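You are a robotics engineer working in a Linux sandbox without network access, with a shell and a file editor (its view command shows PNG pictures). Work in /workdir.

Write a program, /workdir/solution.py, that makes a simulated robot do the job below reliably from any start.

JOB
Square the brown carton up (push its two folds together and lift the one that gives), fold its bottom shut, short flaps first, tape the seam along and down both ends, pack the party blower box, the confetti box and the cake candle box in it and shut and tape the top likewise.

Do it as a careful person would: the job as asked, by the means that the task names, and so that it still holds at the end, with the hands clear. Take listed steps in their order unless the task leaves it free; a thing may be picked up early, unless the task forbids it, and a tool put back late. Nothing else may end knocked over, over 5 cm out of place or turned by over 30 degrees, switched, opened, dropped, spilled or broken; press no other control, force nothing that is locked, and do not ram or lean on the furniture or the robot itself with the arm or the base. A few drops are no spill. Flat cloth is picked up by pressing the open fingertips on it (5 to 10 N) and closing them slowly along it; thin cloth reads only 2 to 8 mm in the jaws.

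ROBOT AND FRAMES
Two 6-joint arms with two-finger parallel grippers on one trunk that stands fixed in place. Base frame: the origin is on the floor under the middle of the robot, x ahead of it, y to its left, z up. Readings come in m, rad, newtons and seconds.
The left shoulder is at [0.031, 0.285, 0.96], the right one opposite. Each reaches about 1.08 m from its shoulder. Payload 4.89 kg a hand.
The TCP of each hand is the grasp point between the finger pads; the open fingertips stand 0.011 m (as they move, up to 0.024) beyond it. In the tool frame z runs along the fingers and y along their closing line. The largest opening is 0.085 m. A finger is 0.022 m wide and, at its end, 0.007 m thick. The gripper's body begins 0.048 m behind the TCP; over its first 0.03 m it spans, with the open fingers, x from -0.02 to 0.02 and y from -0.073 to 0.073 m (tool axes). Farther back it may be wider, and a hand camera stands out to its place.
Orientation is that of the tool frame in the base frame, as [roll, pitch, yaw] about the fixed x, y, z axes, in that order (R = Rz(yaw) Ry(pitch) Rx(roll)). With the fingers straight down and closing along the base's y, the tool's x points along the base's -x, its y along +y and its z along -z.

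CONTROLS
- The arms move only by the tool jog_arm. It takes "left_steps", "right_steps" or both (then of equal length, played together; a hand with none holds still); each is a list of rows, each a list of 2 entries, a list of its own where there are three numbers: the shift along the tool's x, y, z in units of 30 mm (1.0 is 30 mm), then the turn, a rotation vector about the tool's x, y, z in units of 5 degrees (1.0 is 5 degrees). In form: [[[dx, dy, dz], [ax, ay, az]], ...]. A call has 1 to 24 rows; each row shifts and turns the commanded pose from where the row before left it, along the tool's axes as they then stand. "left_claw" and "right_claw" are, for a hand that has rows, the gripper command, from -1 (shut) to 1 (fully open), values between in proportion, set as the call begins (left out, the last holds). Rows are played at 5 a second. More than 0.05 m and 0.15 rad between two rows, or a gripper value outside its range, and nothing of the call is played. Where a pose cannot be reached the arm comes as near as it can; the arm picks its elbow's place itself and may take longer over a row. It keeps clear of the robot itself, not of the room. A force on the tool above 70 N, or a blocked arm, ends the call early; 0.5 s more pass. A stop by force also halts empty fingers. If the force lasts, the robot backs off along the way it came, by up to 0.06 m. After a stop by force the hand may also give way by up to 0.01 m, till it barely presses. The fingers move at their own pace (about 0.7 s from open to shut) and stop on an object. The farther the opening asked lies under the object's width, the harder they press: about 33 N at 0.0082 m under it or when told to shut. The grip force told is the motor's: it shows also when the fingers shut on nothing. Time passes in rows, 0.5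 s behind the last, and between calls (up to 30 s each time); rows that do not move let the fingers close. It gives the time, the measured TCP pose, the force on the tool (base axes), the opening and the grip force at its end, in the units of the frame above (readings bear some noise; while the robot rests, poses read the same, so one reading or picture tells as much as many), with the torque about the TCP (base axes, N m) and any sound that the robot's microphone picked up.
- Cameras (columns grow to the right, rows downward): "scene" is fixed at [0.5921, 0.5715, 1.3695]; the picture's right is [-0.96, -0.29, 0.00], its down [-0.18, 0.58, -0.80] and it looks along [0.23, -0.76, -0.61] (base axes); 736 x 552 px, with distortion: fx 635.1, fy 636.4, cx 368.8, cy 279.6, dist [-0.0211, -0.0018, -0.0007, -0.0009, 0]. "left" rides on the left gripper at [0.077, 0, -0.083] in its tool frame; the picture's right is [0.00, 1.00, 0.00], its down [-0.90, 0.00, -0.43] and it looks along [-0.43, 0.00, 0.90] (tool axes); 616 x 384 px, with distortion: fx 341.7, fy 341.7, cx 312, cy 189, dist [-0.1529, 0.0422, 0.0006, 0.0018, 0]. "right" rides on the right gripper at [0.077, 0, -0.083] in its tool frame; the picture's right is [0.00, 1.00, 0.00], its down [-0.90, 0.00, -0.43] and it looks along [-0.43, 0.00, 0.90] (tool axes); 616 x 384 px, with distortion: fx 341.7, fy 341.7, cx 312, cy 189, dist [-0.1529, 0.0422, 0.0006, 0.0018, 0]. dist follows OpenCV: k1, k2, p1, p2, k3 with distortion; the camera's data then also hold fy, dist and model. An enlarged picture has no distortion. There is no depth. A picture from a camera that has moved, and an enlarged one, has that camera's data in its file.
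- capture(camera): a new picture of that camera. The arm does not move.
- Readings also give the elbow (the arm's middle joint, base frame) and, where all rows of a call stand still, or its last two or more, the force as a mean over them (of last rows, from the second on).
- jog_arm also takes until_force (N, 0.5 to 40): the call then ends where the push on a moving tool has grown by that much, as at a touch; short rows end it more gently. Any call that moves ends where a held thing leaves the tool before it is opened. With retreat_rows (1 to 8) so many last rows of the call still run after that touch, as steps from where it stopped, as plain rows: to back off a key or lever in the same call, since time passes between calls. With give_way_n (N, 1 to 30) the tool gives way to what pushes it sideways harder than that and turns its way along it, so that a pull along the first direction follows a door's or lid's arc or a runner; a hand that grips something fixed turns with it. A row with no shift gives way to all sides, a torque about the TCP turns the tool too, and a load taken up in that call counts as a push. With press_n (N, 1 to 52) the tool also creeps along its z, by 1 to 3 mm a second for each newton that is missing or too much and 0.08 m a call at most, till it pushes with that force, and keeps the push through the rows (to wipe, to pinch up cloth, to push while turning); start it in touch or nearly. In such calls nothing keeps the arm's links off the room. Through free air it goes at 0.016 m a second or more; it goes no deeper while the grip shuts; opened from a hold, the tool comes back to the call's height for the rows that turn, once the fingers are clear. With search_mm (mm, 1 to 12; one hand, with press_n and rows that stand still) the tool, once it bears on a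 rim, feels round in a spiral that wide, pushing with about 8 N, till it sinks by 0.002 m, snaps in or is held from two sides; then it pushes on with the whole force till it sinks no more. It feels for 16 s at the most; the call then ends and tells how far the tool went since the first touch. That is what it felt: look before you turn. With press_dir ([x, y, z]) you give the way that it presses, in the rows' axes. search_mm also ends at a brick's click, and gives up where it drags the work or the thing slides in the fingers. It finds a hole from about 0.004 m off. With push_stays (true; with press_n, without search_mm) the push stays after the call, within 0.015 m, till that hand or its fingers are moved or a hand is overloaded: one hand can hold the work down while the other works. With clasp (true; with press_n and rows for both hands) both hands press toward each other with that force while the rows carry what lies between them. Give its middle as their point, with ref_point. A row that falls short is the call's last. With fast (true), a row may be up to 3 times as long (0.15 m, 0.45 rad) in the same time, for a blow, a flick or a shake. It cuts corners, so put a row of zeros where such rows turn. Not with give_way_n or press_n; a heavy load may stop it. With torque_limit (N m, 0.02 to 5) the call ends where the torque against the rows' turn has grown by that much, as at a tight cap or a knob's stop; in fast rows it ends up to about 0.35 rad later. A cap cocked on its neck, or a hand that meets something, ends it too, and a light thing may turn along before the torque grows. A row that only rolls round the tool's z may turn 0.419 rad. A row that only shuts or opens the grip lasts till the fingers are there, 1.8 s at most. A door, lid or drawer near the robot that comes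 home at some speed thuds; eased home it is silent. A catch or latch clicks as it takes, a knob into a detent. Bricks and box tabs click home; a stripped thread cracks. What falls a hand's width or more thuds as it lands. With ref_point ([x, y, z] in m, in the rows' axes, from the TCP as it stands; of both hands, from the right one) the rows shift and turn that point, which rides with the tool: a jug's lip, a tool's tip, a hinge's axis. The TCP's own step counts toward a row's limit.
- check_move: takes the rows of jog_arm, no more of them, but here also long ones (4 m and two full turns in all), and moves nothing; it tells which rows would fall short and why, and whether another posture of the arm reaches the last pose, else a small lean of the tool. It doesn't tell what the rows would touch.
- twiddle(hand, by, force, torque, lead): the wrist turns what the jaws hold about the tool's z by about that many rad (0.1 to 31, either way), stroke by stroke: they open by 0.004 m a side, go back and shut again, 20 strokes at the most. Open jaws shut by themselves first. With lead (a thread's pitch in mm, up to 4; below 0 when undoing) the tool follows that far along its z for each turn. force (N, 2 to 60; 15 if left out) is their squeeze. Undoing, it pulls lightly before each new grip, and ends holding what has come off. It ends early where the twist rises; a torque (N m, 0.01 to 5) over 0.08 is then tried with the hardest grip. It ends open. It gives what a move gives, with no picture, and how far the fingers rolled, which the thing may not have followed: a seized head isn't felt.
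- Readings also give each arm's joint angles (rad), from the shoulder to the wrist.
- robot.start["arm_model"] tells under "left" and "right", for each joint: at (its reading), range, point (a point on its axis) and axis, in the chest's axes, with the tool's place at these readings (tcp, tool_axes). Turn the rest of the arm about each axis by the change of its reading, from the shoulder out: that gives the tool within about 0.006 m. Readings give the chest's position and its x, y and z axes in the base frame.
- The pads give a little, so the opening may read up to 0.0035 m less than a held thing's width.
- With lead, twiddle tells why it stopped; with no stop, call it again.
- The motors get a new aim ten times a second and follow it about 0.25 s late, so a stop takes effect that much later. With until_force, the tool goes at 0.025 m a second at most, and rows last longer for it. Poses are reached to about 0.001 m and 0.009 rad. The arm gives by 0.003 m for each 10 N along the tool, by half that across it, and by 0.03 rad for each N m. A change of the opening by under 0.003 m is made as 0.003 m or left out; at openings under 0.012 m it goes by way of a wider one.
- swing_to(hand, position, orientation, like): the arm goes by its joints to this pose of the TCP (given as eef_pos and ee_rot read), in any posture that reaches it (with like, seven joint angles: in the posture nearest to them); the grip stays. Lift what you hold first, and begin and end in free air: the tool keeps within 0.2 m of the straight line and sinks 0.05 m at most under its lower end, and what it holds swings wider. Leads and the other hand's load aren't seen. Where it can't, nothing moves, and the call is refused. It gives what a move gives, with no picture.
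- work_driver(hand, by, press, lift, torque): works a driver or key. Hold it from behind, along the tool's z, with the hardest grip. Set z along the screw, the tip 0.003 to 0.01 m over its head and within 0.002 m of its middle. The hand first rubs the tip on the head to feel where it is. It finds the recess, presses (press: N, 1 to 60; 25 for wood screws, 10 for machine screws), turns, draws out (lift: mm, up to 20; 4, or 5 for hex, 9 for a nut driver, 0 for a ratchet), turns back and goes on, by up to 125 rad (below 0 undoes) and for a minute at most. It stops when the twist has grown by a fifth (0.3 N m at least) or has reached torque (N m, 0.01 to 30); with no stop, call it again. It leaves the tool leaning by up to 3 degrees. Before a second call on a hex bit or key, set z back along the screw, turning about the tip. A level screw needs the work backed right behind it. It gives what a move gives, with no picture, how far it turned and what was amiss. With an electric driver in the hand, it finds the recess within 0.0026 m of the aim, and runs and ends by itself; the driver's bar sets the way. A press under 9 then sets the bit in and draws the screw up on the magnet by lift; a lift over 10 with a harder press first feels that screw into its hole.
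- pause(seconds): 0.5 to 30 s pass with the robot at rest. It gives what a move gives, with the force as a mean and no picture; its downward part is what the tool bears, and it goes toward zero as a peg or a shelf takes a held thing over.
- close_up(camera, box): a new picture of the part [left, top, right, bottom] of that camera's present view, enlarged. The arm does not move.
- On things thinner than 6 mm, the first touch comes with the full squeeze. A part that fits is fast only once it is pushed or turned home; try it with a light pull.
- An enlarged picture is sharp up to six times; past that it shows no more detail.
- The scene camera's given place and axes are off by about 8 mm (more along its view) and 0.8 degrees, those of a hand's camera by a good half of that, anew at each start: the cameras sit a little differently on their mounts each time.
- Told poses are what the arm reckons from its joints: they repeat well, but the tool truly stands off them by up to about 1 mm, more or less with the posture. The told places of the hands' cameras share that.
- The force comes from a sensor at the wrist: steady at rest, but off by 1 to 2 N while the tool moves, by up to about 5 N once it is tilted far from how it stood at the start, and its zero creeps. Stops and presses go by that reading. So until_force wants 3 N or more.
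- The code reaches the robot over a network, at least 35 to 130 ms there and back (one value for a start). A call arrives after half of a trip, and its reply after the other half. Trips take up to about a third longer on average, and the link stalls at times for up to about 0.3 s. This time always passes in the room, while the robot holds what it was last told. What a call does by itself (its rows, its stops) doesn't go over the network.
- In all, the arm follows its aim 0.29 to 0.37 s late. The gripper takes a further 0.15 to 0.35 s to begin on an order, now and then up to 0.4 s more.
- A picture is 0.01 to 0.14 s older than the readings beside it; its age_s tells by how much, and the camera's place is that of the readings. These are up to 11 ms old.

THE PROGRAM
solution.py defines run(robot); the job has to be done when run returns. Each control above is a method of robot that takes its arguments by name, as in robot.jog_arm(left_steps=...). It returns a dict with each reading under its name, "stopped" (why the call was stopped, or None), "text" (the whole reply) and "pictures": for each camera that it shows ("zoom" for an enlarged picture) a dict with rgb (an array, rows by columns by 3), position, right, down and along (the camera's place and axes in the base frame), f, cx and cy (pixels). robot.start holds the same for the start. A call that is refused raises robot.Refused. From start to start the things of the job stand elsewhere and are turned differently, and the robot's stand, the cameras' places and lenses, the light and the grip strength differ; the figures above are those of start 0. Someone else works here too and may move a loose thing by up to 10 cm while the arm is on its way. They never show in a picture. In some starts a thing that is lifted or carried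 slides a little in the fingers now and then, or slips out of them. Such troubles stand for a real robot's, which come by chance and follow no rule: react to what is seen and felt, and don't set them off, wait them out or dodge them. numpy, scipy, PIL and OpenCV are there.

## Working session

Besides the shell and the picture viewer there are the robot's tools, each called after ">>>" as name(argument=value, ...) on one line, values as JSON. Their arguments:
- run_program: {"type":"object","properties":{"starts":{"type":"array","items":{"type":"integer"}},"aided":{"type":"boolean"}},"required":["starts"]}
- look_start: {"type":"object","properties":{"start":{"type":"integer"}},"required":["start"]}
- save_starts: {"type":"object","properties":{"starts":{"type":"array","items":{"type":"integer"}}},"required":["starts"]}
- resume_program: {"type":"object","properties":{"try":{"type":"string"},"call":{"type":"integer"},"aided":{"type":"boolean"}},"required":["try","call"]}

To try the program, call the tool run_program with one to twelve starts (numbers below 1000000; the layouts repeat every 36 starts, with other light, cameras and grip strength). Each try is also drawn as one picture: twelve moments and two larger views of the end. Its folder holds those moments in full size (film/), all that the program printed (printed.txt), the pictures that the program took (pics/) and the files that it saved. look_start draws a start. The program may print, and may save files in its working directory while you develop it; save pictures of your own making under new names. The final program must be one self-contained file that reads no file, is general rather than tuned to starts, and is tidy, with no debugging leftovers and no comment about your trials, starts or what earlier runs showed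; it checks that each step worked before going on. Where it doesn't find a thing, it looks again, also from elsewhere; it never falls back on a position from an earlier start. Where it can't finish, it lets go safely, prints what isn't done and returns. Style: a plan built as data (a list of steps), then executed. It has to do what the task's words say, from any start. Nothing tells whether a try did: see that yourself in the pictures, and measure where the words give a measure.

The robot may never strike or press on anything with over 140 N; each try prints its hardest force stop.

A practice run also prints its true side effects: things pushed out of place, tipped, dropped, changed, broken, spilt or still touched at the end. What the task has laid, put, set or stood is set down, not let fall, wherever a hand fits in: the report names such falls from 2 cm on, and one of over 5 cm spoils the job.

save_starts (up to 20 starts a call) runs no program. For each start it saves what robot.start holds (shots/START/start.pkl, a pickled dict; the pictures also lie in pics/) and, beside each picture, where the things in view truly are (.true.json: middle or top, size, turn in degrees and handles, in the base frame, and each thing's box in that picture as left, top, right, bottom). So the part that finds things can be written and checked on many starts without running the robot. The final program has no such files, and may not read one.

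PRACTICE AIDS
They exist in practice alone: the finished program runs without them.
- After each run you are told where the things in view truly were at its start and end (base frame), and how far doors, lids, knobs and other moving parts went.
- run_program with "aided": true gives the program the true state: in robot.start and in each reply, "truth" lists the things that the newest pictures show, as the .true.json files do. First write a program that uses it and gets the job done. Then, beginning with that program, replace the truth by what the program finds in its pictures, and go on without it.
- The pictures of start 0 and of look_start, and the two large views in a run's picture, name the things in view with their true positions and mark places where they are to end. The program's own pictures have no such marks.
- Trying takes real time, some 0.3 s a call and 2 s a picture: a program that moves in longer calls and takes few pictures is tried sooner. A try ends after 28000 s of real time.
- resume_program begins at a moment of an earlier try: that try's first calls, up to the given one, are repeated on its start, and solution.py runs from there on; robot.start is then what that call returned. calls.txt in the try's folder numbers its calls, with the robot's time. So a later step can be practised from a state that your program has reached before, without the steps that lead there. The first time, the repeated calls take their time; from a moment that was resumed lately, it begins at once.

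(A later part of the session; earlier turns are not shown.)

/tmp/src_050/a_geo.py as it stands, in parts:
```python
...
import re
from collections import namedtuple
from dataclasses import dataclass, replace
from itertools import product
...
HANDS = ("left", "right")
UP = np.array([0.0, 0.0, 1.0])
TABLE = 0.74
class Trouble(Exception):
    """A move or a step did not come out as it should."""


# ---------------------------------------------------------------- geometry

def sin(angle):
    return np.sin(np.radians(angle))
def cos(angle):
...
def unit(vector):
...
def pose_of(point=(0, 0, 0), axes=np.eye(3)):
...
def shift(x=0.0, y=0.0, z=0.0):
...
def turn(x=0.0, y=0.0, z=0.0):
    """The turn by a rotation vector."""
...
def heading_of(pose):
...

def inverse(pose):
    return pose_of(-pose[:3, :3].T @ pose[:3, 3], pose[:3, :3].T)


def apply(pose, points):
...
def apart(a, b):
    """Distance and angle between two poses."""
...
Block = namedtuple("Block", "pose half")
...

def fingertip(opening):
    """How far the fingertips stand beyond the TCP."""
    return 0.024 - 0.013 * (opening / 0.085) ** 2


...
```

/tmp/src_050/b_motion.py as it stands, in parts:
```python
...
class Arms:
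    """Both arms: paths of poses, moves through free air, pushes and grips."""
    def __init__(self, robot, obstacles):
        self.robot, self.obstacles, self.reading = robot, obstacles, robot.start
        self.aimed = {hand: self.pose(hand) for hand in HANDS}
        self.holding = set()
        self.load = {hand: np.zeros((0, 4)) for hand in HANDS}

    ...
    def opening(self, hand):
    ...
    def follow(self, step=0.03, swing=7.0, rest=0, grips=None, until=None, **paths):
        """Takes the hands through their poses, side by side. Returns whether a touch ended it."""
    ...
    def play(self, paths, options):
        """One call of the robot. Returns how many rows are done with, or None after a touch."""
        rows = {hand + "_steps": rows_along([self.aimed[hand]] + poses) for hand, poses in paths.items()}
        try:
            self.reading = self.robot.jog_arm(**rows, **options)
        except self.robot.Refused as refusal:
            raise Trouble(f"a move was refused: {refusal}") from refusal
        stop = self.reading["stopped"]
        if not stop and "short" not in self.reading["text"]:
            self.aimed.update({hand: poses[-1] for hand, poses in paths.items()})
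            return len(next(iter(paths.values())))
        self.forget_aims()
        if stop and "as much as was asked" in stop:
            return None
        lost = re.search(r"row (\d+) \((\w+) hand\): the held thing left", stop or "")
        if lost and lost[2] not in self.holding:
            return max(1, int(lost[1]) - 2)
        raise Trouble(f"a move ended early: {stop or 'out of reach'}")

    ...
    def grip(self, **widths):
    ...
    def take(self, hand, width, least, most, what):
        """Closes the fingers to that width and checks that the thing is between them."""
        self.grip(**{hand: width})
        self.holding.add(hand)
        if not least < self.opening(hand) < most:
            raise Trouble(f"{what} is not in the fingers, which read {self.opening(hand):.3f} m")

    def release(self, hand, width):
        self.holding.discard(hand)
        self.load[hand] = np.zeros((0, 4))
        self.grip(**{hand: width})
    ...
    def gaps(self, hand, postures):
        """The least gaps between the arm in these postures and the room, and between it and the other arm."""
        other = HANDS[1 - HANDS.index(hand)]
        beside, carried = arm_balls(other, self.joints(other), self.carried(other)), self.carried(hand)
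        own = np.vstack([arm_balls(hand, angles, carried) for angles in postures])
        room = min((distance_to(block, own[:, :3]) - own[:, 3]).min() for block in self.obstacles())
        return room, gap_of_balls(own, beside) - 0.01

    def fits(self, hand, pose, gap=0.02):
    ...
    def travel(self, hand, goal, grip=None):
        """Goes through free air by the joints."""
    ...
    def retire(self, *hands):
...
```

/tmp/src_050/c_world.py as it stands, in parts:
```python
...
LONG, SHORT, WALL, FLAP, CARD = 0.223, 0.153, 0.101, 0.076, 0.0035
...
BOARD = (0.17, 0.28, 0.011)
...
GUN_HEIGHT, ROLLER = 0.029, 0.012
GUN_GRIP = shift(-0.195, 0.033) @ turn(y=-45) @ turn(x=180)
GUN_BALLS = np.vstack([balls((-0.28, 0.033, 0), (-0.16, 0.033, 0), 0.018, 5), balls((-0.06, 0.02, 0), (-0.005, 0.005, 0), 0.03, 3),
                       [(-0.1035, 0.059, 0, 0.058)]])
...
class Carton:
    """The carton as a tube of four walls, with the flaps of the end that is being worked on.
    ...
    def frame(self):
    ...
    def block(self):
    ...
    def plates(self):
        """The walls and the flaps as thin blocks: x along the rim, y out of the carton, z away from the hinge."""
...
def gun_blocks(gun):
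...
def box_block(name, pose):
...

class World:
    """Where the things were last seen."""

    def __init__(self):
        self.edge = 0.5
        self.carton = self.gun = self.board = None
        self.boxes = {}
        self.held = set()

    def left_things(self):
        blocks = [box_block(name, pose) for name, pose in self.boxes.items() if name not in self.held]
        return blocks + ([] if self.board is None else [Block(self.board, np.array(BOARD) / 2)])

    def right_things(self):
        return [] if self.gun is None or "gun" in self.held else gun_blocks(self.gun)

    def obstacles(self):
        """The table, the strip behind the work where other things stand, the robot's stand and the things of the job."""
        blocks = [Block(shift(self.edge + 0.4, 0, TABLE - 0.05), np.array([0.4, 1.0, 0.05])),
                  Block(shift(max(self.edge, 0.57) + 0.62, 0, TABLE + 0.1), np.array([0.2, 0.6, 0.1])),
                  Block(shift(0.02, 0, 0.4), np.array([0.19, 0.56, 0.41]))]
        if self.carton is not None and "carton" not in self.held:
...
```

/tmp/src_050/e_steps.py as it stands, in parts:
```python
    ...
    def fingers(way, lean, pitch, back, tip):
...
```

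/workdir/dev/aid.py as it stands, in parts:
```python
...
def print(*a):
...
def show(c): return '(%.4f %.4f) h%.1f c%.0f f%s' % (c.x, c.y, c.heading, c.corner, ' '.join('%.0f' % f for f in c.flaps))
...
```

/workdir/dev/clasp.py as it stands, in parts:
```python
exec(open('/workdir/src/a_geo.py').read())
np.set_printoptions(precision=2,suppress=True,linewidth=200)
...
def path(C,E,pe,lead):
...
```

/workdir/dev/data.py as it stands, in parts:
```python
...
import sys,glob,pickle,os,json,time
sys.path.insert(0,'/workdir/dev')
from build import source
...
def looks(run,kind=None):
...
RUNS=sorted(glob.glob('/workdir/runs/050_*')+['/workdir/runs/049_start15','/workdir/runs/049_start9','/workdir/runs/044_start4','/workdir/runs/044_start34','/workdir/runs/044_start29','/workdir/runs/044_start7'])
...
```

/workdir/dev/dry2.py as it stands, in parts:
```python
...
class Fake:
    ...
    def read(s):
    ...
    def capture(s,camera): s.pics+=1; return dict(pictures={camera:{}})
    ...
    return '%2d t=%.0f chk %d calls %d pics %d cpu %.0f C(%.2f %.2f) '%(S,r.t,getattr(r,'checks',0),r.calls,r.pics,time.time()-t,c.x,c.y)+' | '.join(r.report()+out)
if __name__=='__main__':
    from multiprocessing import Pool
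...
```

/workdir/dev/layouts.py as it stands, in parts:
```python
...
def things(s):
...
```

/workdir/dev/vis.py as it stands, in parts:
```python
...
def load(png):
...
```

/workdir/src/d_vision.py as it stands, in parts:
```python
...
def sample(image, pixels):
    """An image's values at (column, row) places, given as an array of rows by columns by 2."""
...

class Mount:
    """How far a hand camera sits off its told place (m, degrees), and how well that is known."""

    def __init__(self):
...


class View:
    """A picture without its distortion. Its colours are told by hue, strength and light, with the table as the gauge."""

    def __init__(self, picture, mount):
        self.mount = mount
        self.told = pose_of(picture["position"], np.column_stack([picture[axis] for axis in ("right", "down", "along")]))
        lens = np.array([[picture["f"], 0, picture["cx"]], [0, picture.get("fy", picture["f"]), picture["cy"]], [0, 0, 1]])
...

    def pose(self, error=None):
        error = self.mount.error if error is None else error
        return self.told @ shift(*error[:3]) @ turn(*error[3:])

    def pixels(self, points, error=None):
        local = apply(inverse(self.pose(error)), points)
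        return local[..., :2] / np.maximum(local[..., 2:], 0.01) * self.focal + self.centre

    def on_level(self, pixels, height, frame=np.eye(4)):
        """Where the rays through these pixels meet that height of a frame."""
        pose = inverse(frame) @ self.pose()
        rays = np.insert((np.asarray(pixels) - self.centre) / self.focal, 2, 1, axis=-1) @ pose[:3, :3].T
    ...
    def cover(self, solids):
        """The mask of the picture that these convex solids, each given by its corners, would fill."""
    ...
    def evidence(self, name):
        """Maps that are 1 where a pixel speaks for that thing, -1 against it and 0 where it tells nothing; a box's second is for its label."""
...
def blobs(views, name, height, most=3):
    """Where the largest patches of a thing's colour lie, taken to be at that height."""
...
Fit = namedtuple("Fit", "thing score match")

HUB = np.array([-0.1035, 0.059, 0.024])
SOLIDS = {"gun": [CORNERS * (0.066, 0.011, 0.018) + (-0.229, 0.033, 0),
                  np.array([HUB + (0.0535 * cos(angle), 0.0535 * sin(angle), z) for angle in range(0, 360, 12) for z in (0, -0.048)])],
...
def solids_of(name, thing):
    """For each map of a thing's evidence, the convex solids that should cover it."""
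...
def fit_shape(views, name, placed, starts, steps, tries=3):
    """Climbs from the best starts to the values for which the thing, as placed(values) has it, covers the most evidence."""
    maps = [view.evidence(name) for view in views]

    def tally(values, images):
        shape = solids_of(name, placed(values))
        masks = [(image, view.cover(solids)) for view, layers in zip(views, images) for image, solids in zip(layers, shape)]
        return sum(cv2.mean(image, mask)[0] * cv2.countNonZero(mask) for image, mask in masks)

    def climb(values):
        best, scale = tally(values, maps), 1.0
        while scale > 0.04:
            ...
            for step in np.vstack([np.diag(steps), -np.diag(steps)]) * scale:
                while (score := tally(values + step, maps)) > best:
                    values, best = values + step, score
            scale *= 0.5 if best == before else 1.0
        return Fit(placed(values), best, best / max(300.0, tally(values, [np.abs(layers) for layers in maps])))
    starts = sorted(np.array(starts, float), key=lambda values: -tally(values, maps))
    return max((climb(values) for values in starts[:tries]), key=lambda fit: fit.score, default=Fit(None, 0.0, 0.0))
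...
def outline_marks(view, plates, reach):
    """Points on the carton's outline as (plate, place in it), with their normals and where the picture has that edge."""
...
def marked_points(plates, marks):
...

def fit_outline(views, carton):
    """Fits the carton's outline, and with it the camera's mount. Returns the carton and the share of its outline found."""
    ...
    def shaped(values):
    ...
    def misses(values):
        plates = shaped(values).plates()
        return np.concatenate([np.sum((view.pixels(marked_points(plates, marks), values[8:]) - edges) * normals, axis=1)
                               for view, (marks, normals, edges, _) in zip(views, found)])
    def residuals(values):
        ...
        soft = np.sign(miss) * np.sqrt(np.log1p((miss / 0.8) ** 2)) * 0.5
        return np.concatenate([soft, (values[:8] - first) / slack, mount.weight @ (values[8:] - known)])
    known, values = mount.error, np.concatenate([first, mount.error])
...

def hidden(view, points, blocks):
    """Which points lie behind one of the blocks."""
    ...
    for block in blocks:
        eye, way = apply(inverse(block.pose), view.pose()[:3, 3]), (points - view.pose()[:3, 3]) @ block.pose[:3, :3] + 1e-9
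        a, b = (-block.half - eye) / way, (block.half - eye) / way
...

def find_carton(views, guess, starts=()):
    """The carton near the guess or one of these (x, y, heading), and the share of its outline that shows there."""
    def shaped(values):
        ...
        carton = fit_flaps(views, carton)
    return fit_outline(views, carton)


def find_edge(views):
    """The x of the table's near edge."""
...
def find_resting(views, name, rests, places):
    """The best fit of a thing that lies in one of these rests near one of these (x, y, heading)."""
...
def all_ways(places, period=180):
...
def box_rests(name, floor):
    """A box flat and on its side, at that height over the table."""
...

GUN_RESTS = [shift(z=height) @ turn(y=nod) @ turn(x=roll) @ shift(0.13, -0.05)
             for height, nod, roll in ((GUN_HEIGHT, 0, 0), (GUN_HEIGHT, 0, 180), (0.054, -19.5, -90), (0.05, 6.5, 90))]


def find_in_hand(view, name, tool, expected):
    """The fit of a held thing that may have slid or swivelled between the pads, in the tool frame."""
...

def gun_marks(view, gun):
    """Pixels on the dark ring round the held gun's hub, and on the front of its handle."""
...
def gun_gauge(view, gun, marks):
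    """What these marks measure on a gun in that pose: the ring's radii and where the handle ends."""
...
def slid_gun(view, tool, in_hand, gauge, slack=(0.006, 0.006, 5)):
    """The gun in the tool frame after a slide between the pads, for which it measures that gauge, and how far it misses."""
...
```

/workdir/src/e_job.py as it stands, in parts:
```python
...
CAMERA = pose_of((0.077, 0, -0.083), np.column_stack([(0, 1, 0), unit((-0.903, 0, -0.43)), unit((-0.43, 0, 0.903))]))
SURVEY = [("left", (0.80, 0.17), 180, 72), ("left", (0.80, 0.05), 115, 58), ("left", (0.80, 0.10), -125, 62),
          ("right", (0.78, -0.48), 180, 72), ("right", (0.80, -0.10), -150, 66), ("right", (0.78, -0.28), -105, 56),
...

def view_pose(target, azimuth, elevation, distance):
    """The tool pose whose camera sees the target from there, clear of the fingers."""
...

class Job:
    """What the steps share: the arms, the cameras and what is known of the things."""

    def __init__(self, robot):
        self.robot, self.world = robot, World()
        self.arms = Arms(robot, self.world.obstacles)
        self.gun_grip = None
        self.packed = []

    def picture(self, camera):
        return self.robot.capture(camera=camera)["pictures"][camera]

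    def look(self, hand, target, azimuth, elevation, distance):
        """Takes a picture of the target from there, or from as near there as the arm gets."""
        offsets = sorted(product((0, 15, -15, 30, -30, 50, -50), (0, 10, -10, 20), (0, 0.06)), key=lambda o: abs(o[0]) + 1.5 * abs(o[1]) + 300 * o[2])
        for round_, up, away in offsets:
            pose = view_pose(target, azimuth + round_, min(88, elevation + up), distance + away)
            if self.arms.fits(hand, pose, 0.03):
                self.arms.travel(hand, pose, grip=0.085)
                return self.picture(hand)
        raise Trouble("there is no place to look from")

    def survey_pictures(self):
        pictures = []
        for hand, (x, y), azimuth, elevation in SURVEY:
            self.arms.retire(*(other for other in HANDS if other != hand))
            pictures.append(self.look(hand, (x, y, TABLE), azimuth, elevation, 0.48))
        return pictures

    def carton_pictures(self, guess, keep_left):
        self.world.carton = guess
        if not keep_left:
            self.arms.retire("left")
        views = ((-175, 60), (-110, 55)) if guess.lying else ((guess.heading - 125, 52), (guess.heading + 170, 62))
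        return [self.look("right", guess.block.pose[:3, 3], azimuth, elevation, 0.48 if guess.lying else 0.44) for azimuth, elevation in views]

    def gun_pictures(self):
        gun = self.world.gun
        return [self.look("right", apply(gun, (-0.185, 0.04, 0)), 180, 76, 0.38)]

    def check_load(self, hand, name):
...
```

```bash
cd /workdir; export OMP_NUM_THREADS=1 OPENBLAS_NUM_THREADS=1; cat > /tmp/v3.py <<'E'
import sys; sys.path.insert(0,'/workdir/dev')
from data import *
from multiprocessing import Pool
import copy
def err(c,t): 
    e=1000*apply(inverse(t.frame),c.frame[:3,3])[:2]; return np.r_[e,c.heading-t.heading,c.corner-t.corner,np.subtract(c.flaps,t.flaps)]
def one(r):
    m=Mount(); out=[]; rng=np.random.default_rng(1); prev=None; seen={}
    for d in looks(r,('survey','carton')):
        t=d['state']; P=[p for p in d['pics'] if p['camera']=='right']; V=[View(p,m) for p in P]; n=seen[d['step']]=seen.get(d['step'],0)+1; key=d['step'][:22].replace('bottom','top')+str(n if 'tape' in d['step'] else '')
        if d['kind']=='survey': c,s=find_carton(V,Carton(0.8,-0.22,0),[(x,y,h) for x,y in blobs(V,'carton',0.75) for h in (-30,0,30)]); out.append(('ok',key,d['file'],err(c,t),s)); prev=t; continue
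        g=d['guess']; m2=copy.deepcopy(m); V2=[View(p,m2) for p in P]; a=rng.uniform(0,360)
        c,s=find_carton(V2,replace(g,x=g.x+0.09*cos(a),y=g.y+0.09*sin(a),heading=g.heading+rng.uniform(-20,20))); out.append(('moved',key,d['file'],err(c,t),s))
        m2.error,m2.weight=m.error,m.weight
        if d['step'].startswith(('squ','stand','tip','fold','spread')): c,s=find_carton(V2,replace(prev,x=g.x,y=g.y,heading=g.heading)); out.append(('stale',key,d['file'],err(c,t),s))
        c,s=find_carton(V,g); out.append(('ok',key,d['file'],err(c,t),s)); prev=t
    return out
if __name__=='__main__':
    O=sum(Pool(2).map(one,RUNS),[]); np.set_printoptions(precision=0); pickle.dump(O,open('/tmp/v3.pkl','wb'))
    for k in sorted({o[:2] for o in O}):
        K=[o for o in O if o[:2]==k]; E=np.abs([o[3] for o in K]); s=[o[4] for o in K]
        print(*k,len(K),'max',np.r_[E[:,:2].max(),E.max(0)[2:4],E[:,4:].max()],'share %.2f %.2f %.2f'%(min(s),np.median(s),max(s)))
E
time python3 /tmp/v3.py
```

```text
moved fold the top's long 11 max [ 2.  0.  1. 28.] share 0.67 0.76 0.79
moved fold the top's long fl 5 max [3. 0. 1. 9.] share 0.79 0.84 0.86
moved fold the top's shor 11 max [2. 0. 1. 5.] share 0.80 0.85 0.87
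moved fold the top's short f 5 max [3. 0. 1. 6.] share 0.71 0.75 0.82
moved lay the flat carton re 14 max [2. 0. 0. 3.] share 0.74 0.81 0.85
moved make it stay square 11 max [2. 0. 1. 3.] share 0.82 0.85 0.91
moved pack the cake candle b 5 max [4. 0. 1. 4.] share 0.70 0.76 0.81
moved pack the confetti box 5 max [4. 0. 1. 4.] share 0.71 0.73 0.82
moved pack the party blower  6 max [4. 0. 1. 5.] share 0.68 0.72 0.84
moved spread the long flaps 7 max [3. 0. 0. 3.] share 0.65 0.80 0.82
moved square the carton up 14 max [3. 0. 1. 5.] share 0.73 0.80 0.89
moved stand it on its top 7 max [3. 0. 0. 2.] share 0.77 0.83 0.89
moved stand it up, top on 14 max [2. 1. 1. 3.] share 0.82 0.85 0.87
moved tape the top1 16 max [3. 0. 0. 4.] share 0.85 0.89 0.92
moved tape the top2 12 max [3. 0. 0. 3.] share 0.78 0.81 0.84
moved tip the carton on its  7 max [3. 0. 1. 4.] share 0.89 0.92 0.95
ok find the things 14 max [4. 0. 2. 4.] share 0.73 0.82 0.84
ok fold the top's long 11 max [ 2.  0.  1. 28.] share 0.69 0.74 0.79
ok fold the top's long fl 5 max [3. 0. 1. 5.] share 0.79 0.84 0.86
ok fold the top's shor 11 max [2. 0. 0. 7.] share 0.79 0.85 0.88
ok fold the top's short f 5 max [3. 0. 1. 7.] share 0.71 0.77 0.82
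ok lay the flat carton re 14 max [2. 0. 0. 3.] share 0.74 0.81 0.85
ok make it stay square 11 max [2. 0. 1. 3.] share 0.83 0.86 0.91
ok pack the cake candle b 5 max [4. 0. 1. 5.] share 0.70 0.76 0.81
ok pack the confetti box 5 max [4. 0. 1. 4.] share 0.70 0.73 0.82
ok pack the party blower  6 max [4. 0. 1. 5.] share 0.67 0.72 0.83
ok spread the long flaps 7 max [3. 0. 0. 4.] share 0.66 0.80 0.82
ok square the carton up 14 max [3. 0. 1. 5.] share 0.73 0.80 0.89
ok stand it on its top 7 max [3. 0. 0. 2.] share 0.78 0.84 0.90
ok stand it up, top on 14 max [2. 1. 1. 4.] share 0.79 0.86 0.88
ok tape the top1 16 max [3. 0. 0. 4.] share 0.85 0.89 0.92
ok tape the top2 12 max [3. 0. 0. 3.] share 0.78 0.81 0.84
ok tip the carton on its  7 max [3. 0. 1. 4.] share 0.89 0.92 0.95
stale fold the top's long 11 max [27.  7. 50. 54.] share 0.17 0.73 0.77
stale fold the top's long fl 5 max [43.  3. 59. 59.] share 0.21 0.80 0.85
stale fold the top's shor 11 max [2. 0. 1. 5.] share 0.80 0.85 0.88
stale fold the top's short f 5 max [2. 0. 1. 6.] share 0.72 0.76 0.82
stale spread the long flaps 7 max [3. 0. 1. 5.] share 0.64 0.79 0.83
stale square the carton up 14 max [3. 0. 1. 5.] share 0.72 0.80 0.89
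stale stand it on its top 7 max [48.  0.  3.  4.] share 0.61 0.63 0.65
stale stand it up, top on 14 max [70.  3. 10.  1.] share 0.16 0.22 0.29
stale tip the carton on its  7 max [49.  1.  4. 93.] share 0.50 0.54 0.59
real	2m15.832s
user	4m1.385s
sys	0m0.413s
```

```bash
cd /workdir; export OMP_NUM_THREADS=1 OPENBLAS_NUM_THREADS=1; python3 - <<'E'
import pickle,numpy as np
np.set_printoptions(precision=0,suppress=True)
for o in pickle.load(open('/tmp/v3.pkl','rb')):
    if o[0]=='ok' and np.abs(o[3][4:]).max()>5.5: print(o)
E
grep -h "carton (" runs/050_start71/log.txt | cut -c1-110; cat runs/050_start184/log.txt | grep -n "^#"
```

```text
('ok', "fold the top's long", '049_start15/look07.pkl', array([-2., -2.,  0., -0., -2.,  2.,  1.,  6.]), np.float64(0.7069672131147541))
('ok', "fold the top's long", '050_start106/look08.pkl', array([-2., -0., -0.,  0., -2.,  5.,  0.,  6.]), np.float64(0.7443762781186094))
('ok', "fold the top's short f", '050_start106/look32.pkl', array([-1., -1., -0.,  1., -0.,  6.,  4.,  3.]), np.float64(0.7366255144032922))
('ok', "fold the top's long", '050_start184/look08.pkl', array([ 0., -1.,  0., -0., 19.,  3.,  1.,  3.]), np.float64(0.759493670886076))
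('ok', "fold the top's shor", '050_start229/look07.pkl', array([-1., -0., -0.,  0., -2.,  7.,  3., -0.]), np.float64(0.820040899795501))
('ok', "fold the top's long", '050_start229/look08.pkl', array([-2., -0., -0., -0., 28.,  5.,  0.,  0.]), np.float64(0.764))
('ok', "fold the top's short f", '050_start71/look28.pkl', array([ 3., -0., -0.,  1., -2.,  5.,  7.,  5.]), np.float64(0.7695652173913043))
('ok', "fold the top's long", '050_start95/look08.pkl', array([-2.,  0., -0., -0.,  3.,  3.,  0.,  6.]), np.float64(0.7280163599182005))
  carton (0.7560 -0.3383) h10.0 c2 f-0 0 0 -0  off guess 1.3 1.5 mm -0.0 deg
  carton (0.7672 -0.4011) h10.1 c42 f0 0 0 -0  off guess 0.2 0.3 mm 0.1 deg
  carton (0.7011 -0.2553) h49.7 c52 f0 0 0 -0  off guess -11.0 -10.6 mm -0.3 deg
  carton (0.7005 -0.2532) h50.1 c88 f0 0 -0 -0  off guess 1.1 1.7 mm 0.4 deg
  carton (0.6965 -0.2503) h50.0 c88 f0 85 -0 93  off guess -0.3 5.0 mm -0.1 deg
  carton (0.6897 -0.2595) h49.5 c89 f46 87 40 93  off guess -11.4 -0.8 mm -0.5 deg
  carton (0.6903 -0.2605) h49.5 c89 f90 91 90 93  off guess -0.4 -1.0 mm 0.0 deg
  carton (0.6930 -0.2615) h51.1 c89 f90 92 90 93  off guess 1.0 -2.7 mm 1.6 deg
  carton (0.7400 -0.2626) h30.3 c91 f1 -1 1 1  off guess -0.5 -1.0 mm 0.3 deg
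  carton (0.6995 -0.2395) h50.1 c91 f1 -1 0 1  off guess 0.1 0.7 mm 0.1 deg
  carton (0.7050 -0.2377) h49.5 c91 f-31 -1 -27 1  off guess 4.9 -3.1 mm -0.5 deg
  carton (0.7050 -0.2377) h49.5 c91 f-31 -1 -27 1  off guess 0.0 0.0 mm 0.0 deg
  carton (0.7050 -0.2377) h49.5 c91 f-31 -1 -27 1  off guess 0.0 0.0 mm 0.0 deg
  carton (0.7050 -0.2377) h49.5 c91 f-31 -1 -27 1  off guess 0.0 0.0 mm 0.0 deg
  carton (0.7042 -0.2372) h49.5 c91 f-31 87 -27 88  off guess -0.2 1.0 mm -0.1 deg
  carton (0.7030 -0.2393) h50.0 c91 f44 87 41 88  off guess -2.3 -0.4 mm 0.5 deg
  carton (0.7030 -0.2395) h50.1 c91 f90 90 90 90  off guess -0.2 -0.2 mm 0.1 deg
  carton (0.7080 -0.2370) h51.8 c91 f90 90 90 90  off guess 5.1 -2.2 mm 1.7 deg
1:# find the things t=0 call 0
3:# lay the flat carton ready t=35 call 18
5:# square the carton up t=68 call 34
7:# stand it up, bottom on top t=116 call 56
11:# make it stay square t=147 call 70
14:# fold the bottom's short flaps t=188 call 87
16:# fold the bottom's long flaps t=222 call 99
18:# tape the bottom t=252 call 110
26:# tip the carton on its side t=401 call 175
28:# stand it on its bottom t=444 call 192
32:# spread the long flaps t=477 call 206
34:# pack the party blower box t=505 call 217
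43:# pack the confetti box t=572 call 247
52:# pack the cake candle box t=638 call 278
58:# fold the top's short flaps t=672 call 294
61:# fold the top's long flaps t=707 call 306
64:# tape the top t=738 call 317
74:# look at ends t=886 call 382
75:# take the hands away t=901 call 388
```

```bash
cd /workdir; export OMP_NUM_THREADS=1 OPENBLAS_NUM_THREADS=1; python3 - <<'E'
import re
def edit(p,*pairs):
    s=open(p).read()
    for a,b in pairs:
        assert s.count(a)==1,(p,a,s.count(a)); s=s.replace(a,b)
    open(p,'w').write(s)
def between(p,a,b,new):
    s=open(p).read(); i=s.index(a); j=s.index(b,i) if b else len(s); open(p,'w').write(s[:i]+new+s[j:])

# ---- motion
edit('src/b_motion.py',
("        self.holding = set()\n","        self.holding = {}\n"),
('''        stop = self.reading["stopped"]
        if not stop and "short" not in self.reading["text"]:
''','''        stop = self.reading["stopped"]
        left = re.search(r"row (\\d+) \\((\\w+) hand\\): the held thing left", stop or "")
        for hand, (what, least) in list(self.holding.items()):
            if self.opening(hand) < least or (left and left[2] == hand):
                del self.holding[hand]
                raise Slip(f"{what} has slipped out of the fingers")
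        if not stop and "short" not in self.reading["text"]:
'''),
('''        lost = re.search(r"row (\\d+) \\((\\w+) hand\\): the held thing left", stop or "")
        if lost and lost[2] not in self.holding:
            return max(1, int(lost[1]) - 2)
        raise Trouble(f"a move ended early: {stop or 'out of reach'}")
''','''        if left:
            return max(1, int(left[1]) - 2)
        raise Trouble(f"a move ended early: {stop or 'out of reach'}")

    def approach(self, newtons=12, **paths):
        """Goes the last stretch toward a thing, ready to stop."""
        if self.follow(step=0.02, until=newtons, **paths):
            raise Trouble("a hand has met something on its way in")
'''),
('''        self.holding.add(hand)
        if not least < self.opening(hand) < most:
            raise Trouble(f"{what} is not in the fingers, which read {self.opening(hand):.3f} m")

    def release(self, hand, width):
        self.holding.discard(hand)
''','''        found = self.opening(hand)
        if not least < found < most:
            self.grip(**{hand: found + 0.025})
            raise Trouble(f"{what} was not between the fingers, which read {found:.3f} m")
        self.holding[hand] = (what, least)

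    def release(self, hand, width):
        self.holding.pop(hand, None)
'''))
edit('src/a_geo.py',('''    """A move or a step did not come out as it should."""
''','''    """A move or a step did not come out as it should."""


class Slip(Trouble):
    """A held thing has left the fingers."""
'''))

# ---- world
between('src/c_world.py','class World:',None,'''def as_it_lies(name, pose):
    """The level frame of a box that lies flat or on its side, with its length, width and height in that frame."""
    length, width, height = BOXES[name]
    return (pose, length, width, height) if pose[2, 2] > 0.7 else (pose @ turn(x=-90), length, height, width)


class World:
    """Where the things were last seen."""

    def __init__(self):
        self.edge = self.board = self.gun = self.gun_home = self.carton = None
        self.other_states = []
        self.boxes = {}
        self.packed = []
        self.held = set()

    @property
    def stack(self):
        """How high the packed boxes stand over the table."""
        return CARD + 0.001 + sum(BOXES[name][2] for name in self.packed)

    def floor_under(self, pose):
        """How high over the table a box rests at that place."""
        in_carton, on_board = (np.abs(apply(inverse(frame), pose[:3, 3])[:2]) for frame in (self.carton.frame, self.board))
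        if self.carton.sealed and np.all(in_carton < (SHORT / 2, LONG / 2)):
            return self.stack if in_carton[1] < 0.035 else CARD
        return BOARD[2] * np.all(on_board < np.array(BOARD[:2]) / 2)

    def left_things(self):
        blocks = [box_block(name, pose) for name, pose in self.boxes.items() if name not in self.held]
        return blocks + ([] if self.board is None else [Block(self.board, np.array(BOARD) / 2)])

    def right_things(self):
        return [] if self.gun is None or "gun" in self.held else gun_blocks(self.gun)

    def obstacles(self):
        """The table, the strip behind the work where other things stand, the robot's stand and the things of the job."""
        edge = self.edge or 0.5
        blocks = [Block(shift(edge + 0.4, 0, TABLE - 0.05), np.array([0.4, 1.0, 0.05])),
                  Block(shift(max(edge, 0.57) + 0.62, 0, TABLE + 0.1), np.array([0.2, 0.6, 0.1])),
                  Block(shift(0.02, 0, 0.4), np.array([0.19, 0.56, 0.41]))]
        if self.carton is not None and "carton" not in self.held:
            blocks.append(self.carton.block)
        return blocks + self.left_things() + self.right_things()
''')

# ---- vision
p='src/d_vision.py'
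between(p,'class Mount:','class View:','''# How far a hand camera sits off its told place (m, degrees), and a matrix that weighs changes of that.
Mount = namedtuple("Mount", "error weight")
TOLD_MOUNT = Mount(np.zeros(6), np.diag(1 / np.array([0.004] * 3 + [0.45] * 3)))


''')
edit(p,('''    def __init__(self, picture, mount):
        self.mount = mount
''','''    def __init__(self, picture, error):
        self.error = error
'''),
('''        error = self.mount.error if error is None else error
''','''        error = self.error if error is None else error
'''),
('''        return Fit(placed(values), best, best / max(300.0, tally(values, [np.abs(layers) for layers in maps])))
''','''        matches = [tally(values, [view], [layers]) / max(400.0, tally(values, [view], [np.abs(layers[:1])])) for view, layers in zip(views, maps)]
        return Fit(placed(values), best, sorted(matches)[-2:][0])
'''),
('''    def tally(values, images):
        shape = solids_of(name, placed(values))
        masks = [(image, view.cover(solids)) for view, layers in zip(views, images) for image, solids in zip(layers, shape)]
''','''    def tally(values, views=views, maps=maps):
        shape = solids_of(name, placed(values))
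        masks = [(image, view.cover(solids)) for view, layers in zip(views, maps) for image, solids in zip(layers, shape)]
'''),
("best, scale = tally(values, maps), 1.0","best, scale = tally(values), 1.0"),
("tally(values + step, maps)","tally(values + step)"),
("key=lambda values: -tally(values, maps))","key=lambda values: -tally(values))"),
('''covers the most evidence."""''','''covers the most evidence.

    The match tells how well the second best view, or the only one, agrees with that.
    """'''),
("((GUN_HEIGHT, 0, 0), (GUN_HEIGHT, 0, 180), (0.054, -19.5, -90), (0.05, 6.5, 90))","((GUN_HEIGHT, 0, 0), (GUN_HEIGHT, 0, 180), (0.0526, -20.7, -90), (0.047, -6.6, 90))"),
("@ shift(0.13, -0.05)\n","@ shift(*-GUN_MIDDLE)\n"),
("GUN_RESTS = [","# Flat, upside down, on its edge with the roll down and with the roll up.\nGUN_RESTS = ["),
)
edit('src/c_world.py',("GUN_GRIP = shift(-0.195, 0.033) @ turn(y=-45) @ turn(x=180)\n","GUN_MIDDLE, GUN_HOLD = np.array([-0.13, 0.05, 0]), shift(-0.195, 0.033)\nGUN_GRIP = GUN_HOLD @ turn(y=-45) @ turn(x=180)\n"))
between(p,'def fit_outline(','    first = ','''def fit_outline(views, carton, mount):
    """Fits the carton's outline and with it the camera's mount. Returns both and the share of the outline that shows."""
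''')
between(p,'        return np.concatenate([soft,','def hidden(','''        return np.concatenate([soft, (values[:8] - first) / slack, mount.weight @ (values[8:] - mount.error)])
    values = np.concatenate([first, mount.error])
    for reach in (9, 5, 3):
        found = [outline_marks(view.remounted(values[8:]), shaped(values).plates(), reach) for view in views]
        result = least_squares(residuals, values, x_scale=np.concatenate([slack, [0.004] * 3, [0.45] * 3]), ftol=1e-4)
        values = result.x
    spread = np.linalg.inv(result.jac.T @ result.jac)[8:, 8:]
    share = np.sum(np.abs(misses(values)) < 1.5) / max(100, sum(marks[3] for marks in found))
    return shaped(values), Mount(values[8:], np.linalg.cholesky(np.linalg.inv(spread)).T), share


''')
edit(p,('''    def pose(self, error=None):
        error = self.error if error is None else error
        return self.told @ shift(*error[:3]) @ turn(*error[3:])

    def pixels(self, points, error=None):
        local = apply(inverse(self.pose(error)), points)
''','''    def remounted(self, error):
        """The same picture for a camera that sits off its told place by that much."""
        view = copy(self)
        view.pose = self.told @ shift(*error[:3]) @ turn(*error[3:])
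        return view

    def pixels(self, points):
        local = apply(inverse(self.pose), points)
'''),
('''    def __init__(self, picture, error):
        self.error = error
        self.told = pose_of(''','''    def __init__(self, picture):
        self.told = self.pose = pose_of('''),
("inverse(frame) @ self.pose()","inverse(frame) @ self.pose"),
("view.pixels(marked_points(plates, marks), values[8:])","view.remounted(values[8:]).pixels(marked_points(plates, marks))"),
("eye, way = apply(inverse(block.pose), view.pose()[:3, 3]), (points - view.pose()[:3, 3])","eye, way = apply(inverse(block.pose), view.pose[:3, 3]), (points - view.pose[:3, 3])"),
('''def find_carton(views, guess, starts=()):
    """The carton near the guess or one of these (x, y, heading), and the share of its outline that shows there."""''',
'''def find_carton(views, guess, mount, starts):
    """The carton near the guess or one of these (x, y, heading), as fit_outline gives it."""'''),
("    return fit_outline(views, carton)\n","    return fit_outline(views, carton, mount)\n"))
edit('src/a_geo.py',("from collections import namedtuple\n","from collections import Counter, namedtuple\nfrom copy import copy\n"))
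between(p,'def find_in_hand(','def gun_marks(','''def box_slide(view, name, tool, in_hand):
    """How far a held box lies along its length from where it should, or None where it does not show."""
    fit = fit_shape([view], name, lambda values: tool @ in_hand @ shift(values[0], 0, values[1]) @ turn(y=values[2]),
                    [(x, 0, nod) for x, nod in product(np.arange(-0.03, 0.031, 0.01), (0, -8, 8))], (0.003, 0.003, 2))
    return (inverse(tool @ in_hand) @ fit.thing)[0, 3] if fit.match > 0.3 else None


''')
s=open(p).read()
s+='''

def tape_gaps(views, carton):
    """The parts of the seam, and of the walls under its ends, on which none of these views shows tape."""
    top, end = carton.rim + CARD / 2, LONG / 2 + CARD / 2
    parts = {f"stretch {k + 1} of the seam": (np.linspace((0, y - 0.015, top), (0, y + 0.015, top), 9), UP) for k, y in enumerate((-0.08, -0.04, 0, 0.04, 0.08))}
    for name, way in (("the left end", 1), ("the right end", -1)):
        parts[name] = (np.linspace((0, way * end, top - 0.014), (0, way * end, top - 0.034), 9), (0, way, 0))

    def shows(view, line, normal):
        strips = apply(carton.frame, [line + (x, 0, 0) for x in (-0.007, 0.007, -0.052, 0.052)])
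        if unit(view.pose[:3, 3] - strips.mean(axis=(0, 1))) @ carton.frame[:3, :3] @ normal < 0.3:
            return False
        strength, light = (np.median(sample(image, view.pixels(strips)), axis=1) for image in (view.strength, view.light))
        return np.all((strength[:2] > strength[2:].min() + 0.2) | (light[:2] > light[2:].max() + 0.25))
    return [name for name, part in parts.items() if not any(shows(view, *part) for view in views)]
'''
open(p,'w').write(s)

# ---- job
p='src/e_job.py'
between(p,'SURVEY = [','def view_pose','''# Two rounds of views over the table: hand, target, and azimuth and elevation of the camera from there.
SURVEYS = ([("left", (0.80, 0.17), 180, 72), ("left", (0.80, 0.05), 115, 58), ("left", (0.80, 0.10), -125, 62),
            ("right", (0.78, -0.48), 180, 72), ("right", (0.80, -0.10), -150, 66), ("right", (0.78, -0.28), -105, 56),
            ("right", (0.78, -0.33), 125, 62)],
           [("left", (0.70, 0.20), 140, 78), ("left", (0.74, -0.05), 75, 66), ("left", (0.72, -0.20), 150, 84),
            ("right", (0.72, -0.22), -130, 84), ("right", (0.72, -0.58), -140, 70), ("right", (0.86, -0.52), 150, 60)])
FLAT_CARTON = Carton(0.8, -0.2, 0.0)


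''')
between(p,'class Job:',None,'''class Job:
    """What the steps share: the arms, the cameras and what is known of the things."""

    def __init__(self, robot):
        self.robot, self.world = robot, World()
        self.arms = Arms(robot, self.world.obstacles)
        self.mounts = dict.fromkeys(HANDS, TOLD_MOUNT)
        self.put_down = self.gauge = None

    def view(self, hand):
        return View(self.robot.capture(camera=hand)["pictures"][hand]).remounted(self.mounts[hand].error)

    def look(self, hand, target, azimuth, elevation, distance):
        """The view of the target from there, or from as near there as the arm gets."""
        offsets = sorted(product((0, 15, -15, 30, -30, 50, -50), (0, 10, -10, 20), (0, 0.06)), key=lambda o: abs(o[0]) + 1.5 * abs(o[1]) + 300 * o[2])
        for round_, up, away in offsets:
            pose = view_pose(target, azimuth + round_, min(88, elevation + up), distance + away)
            if self.arms.fits(hand, pose, 0.03):
                self.arms.travel(hand, pose, grip=0.085)
                return self.view(hand)
        raise Trouble("there is no place to look from")

    def survey(self):
        """Finds all the things of the job, from a second round of views if one is missing."""
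        views = {hand: [] for hand in HANDS}
        for places in SURVEYS:
            for hand, (x, y), azimuth, elevation in places:
                self.arms.retire(other_than(hand))
                views[hand].append(self.look(hand, (x, y, TABLE), azimuth, elevation, 0.48))
            missing = self.find_things(views["left"], views["right"])
            if missing is None:
                return
        raise Trouble(f"the {missing} is not to be seen")

    def find_things(self, left, right):
        """Notes where these views show the things. Returns the name of the first that they do not show."""
        world = self.world
        states = [world.carton or FLAT_CARTON] + world.other_states
        starts = [(x, y, states[0].heading + turned) for x, y in blobs(right, "carton", TABLE + states[0].middle) for turned in (-30, 0, 30)]
        if not self.note_carton(right, states, starts):
            return "carton"
        right = [view.remounted(self.mounts["right"].error) for view in right]
        views = left + right
        world.edge = world.edge or find_edge(views)
        gun = find_resting(right, "gun", GUN_RESTS, all_ways(blobs(right, "gun", TABLE + GUN_HEIGHT), 360))
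        boxes = {name: find_resting(views, name, box_rests(name, BOARD[2])[:1], all_ways(blobs(views, name, TABLE + 0.03)))
                 for name in BOXES if name not in world.packed}
        for name, fit in {"gun": gun, **boxes}.items():
            if fit.match < LEAST_MATCH:
                return name
        middle = np.mean([fit.thing for fit in boxes.values()], axis=0) if world.board is None else world.board
        board = find_resting(views, "board", [shift(z=BOARD[2] / 2)], all_ways([middle[:2, 3]]))
        if board.match < LEAST_MATCH:
            return "board"
        world.gun, world.board = gun.thing, board.thing
        for name, fit in boxes.items():
            world.boxes[name] = find_resting(views, name, box_rests(name, world.floor_under(fit.thing))[:1], [place_of(fit.thing)]).thing
        return None

    def note_carton(self, views, states, starts=()):
        """Takes the carton to be in the state that these views of the right hand bear out best, if they bear out any."""
        carton, mount, share = max((find_carton(views, state, self.mounts["right"], starts) for state in states), key=lambda found: found[2])
        if share > LEAST_SHARE:
            self.world.carton, self.world.other_states, self.mounts["right"] = carton, [], mount
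        return share > LEAST_SHARE

    def see_carton(self, guess, *other_states, keep_left=False):
        """Finds the carton, which should be as guessed but may be in one of the other states. Returns the views."""
        self.world.carton, self.world.other_states = guess, list(other_states)
        if not keep_left:
            self.arms.retire("left")
        sides = ((-175, 60), (-110, 55)) if guess.lying else ((guess.heading - 125, 52), (guess.heading + 170, 62))
        for round_, up, away in ((0, 0, 0), (-20, 8, 0.07)):
            views = [self.look("right", guess.block.pose[:3, 3], azimuth + round_, elevation + up, (0.48 if guess.lying else 0.44) + away)
                     for azimuth, elevation in sides]
            if self.note_carton(views, [guess, *other_states]):
                return views
        raise Trouble("the carton is not as it should be")

    def see_gun(self):
        """Takes a closer look at the tape gun on the table."""
        last = self.world.gun @ shift(*GUN_MIDDLE)
        view = self.look("right", apply(self.world.gun, (-0.185, 0.04, 0)), 180, 76, 0.38)
        fit = find_resting([view], "gun", GUN_RESTS, [place_of(last)])
        if fit.match < LEAST_MATCH or apart(last, fit.thing @ shift(*GUN_MIDDLE))[0] > 0.04:
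            raise Trouble("the tape gun is not where it should be")
        self.world.gun = fit.thing

    def see_box(self, hand, name):
        """Takes a closer look at a box from where the hand hovers over it."""
        last = self.world.boxes[name]
        fit = find_resting([self.view(hand)], name, box_rests(name, self.world.floor_under(last)), [place_of(last)])
        if fit.match < LEAST_MATCH or apart(last, fit.thing)[0] > 0.022:
            raise Trouble(f"the {name} is not where it should be")
        self.world.boxes[name] = fit.thing

    def gauge_gun(self):
        """Notes how the gun that has just been gripped shows in the hand."""
        view, gun = self.view("right"), self.arms.pose("right") @ inverse(GUN_GRIP)
        self.gauge = gun_gauge(view, gun, gun_marks(view, gun))
        if abs(self.gauge[-1] - HANDLE_FRONT) > 0.009:
            raise Trouble("the tape gun's handle is not gripped at the right place")

    def gun_in_hand(self):
        """The held gun's pose in the tool frame, with any slide since it was gripped, or None where that cannot be told."""
        gripped = inverse(GUN_GRIP)
        in_hand, miss = slid_gun(self.view("right"), self.arms.pose("right"), gripped, self.gauge)
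        if miss > 0.0015:
            return None
        return in_hand if apart(gripped, in_hand)[0] > 0.005 else gripped
''')
edit(p,("FLAT_CARTON = Carton(0.8, -0.2, 0.0)\n","FLAT_CARTON = Carton(0.8, -0.2, 0.0)\nLEAST_SHARE, LEAST_MATCH = 0.56, 0.2\n"))
edit('src/a_geo.py',('''def inverse(pose):''','''def place_of(pose):
    return pose[0, 3], pose[1, 3], heading_of(pose)


def inverse(pose):'''),
('''def fingertip(opening):''','''def other_than(hand):
    return HANDS[1 - HANDS.index(hand)]


def fingertip(opening):'''))
edit('src/b_motion.py',("        other = HANDS[1 - HANDS.index(hand)]\n","        other = other_than(hand)\n"))
edit('src/d_vision.py',("HUB = np.array([-0.1035, 0.059, 0.024])\n","HUB, HANDLE_FRONT = np.array([-0.1035, 0.059, 0.024]), -0.162\n"))
E
sed -n '/^def outline_marks/,/^def marked/p' src/d_vision.py | head -5
```

```text
def outline_marks(view, plates, reach):
    """Points on the carton's outline as (plate, place in it), with their normals and where the picture has that edge."""
    marks, pixels, normals = [], [], []
    for index, plate in enumerate(plates):
        seen = view.pixels(corners_of(plate))
```

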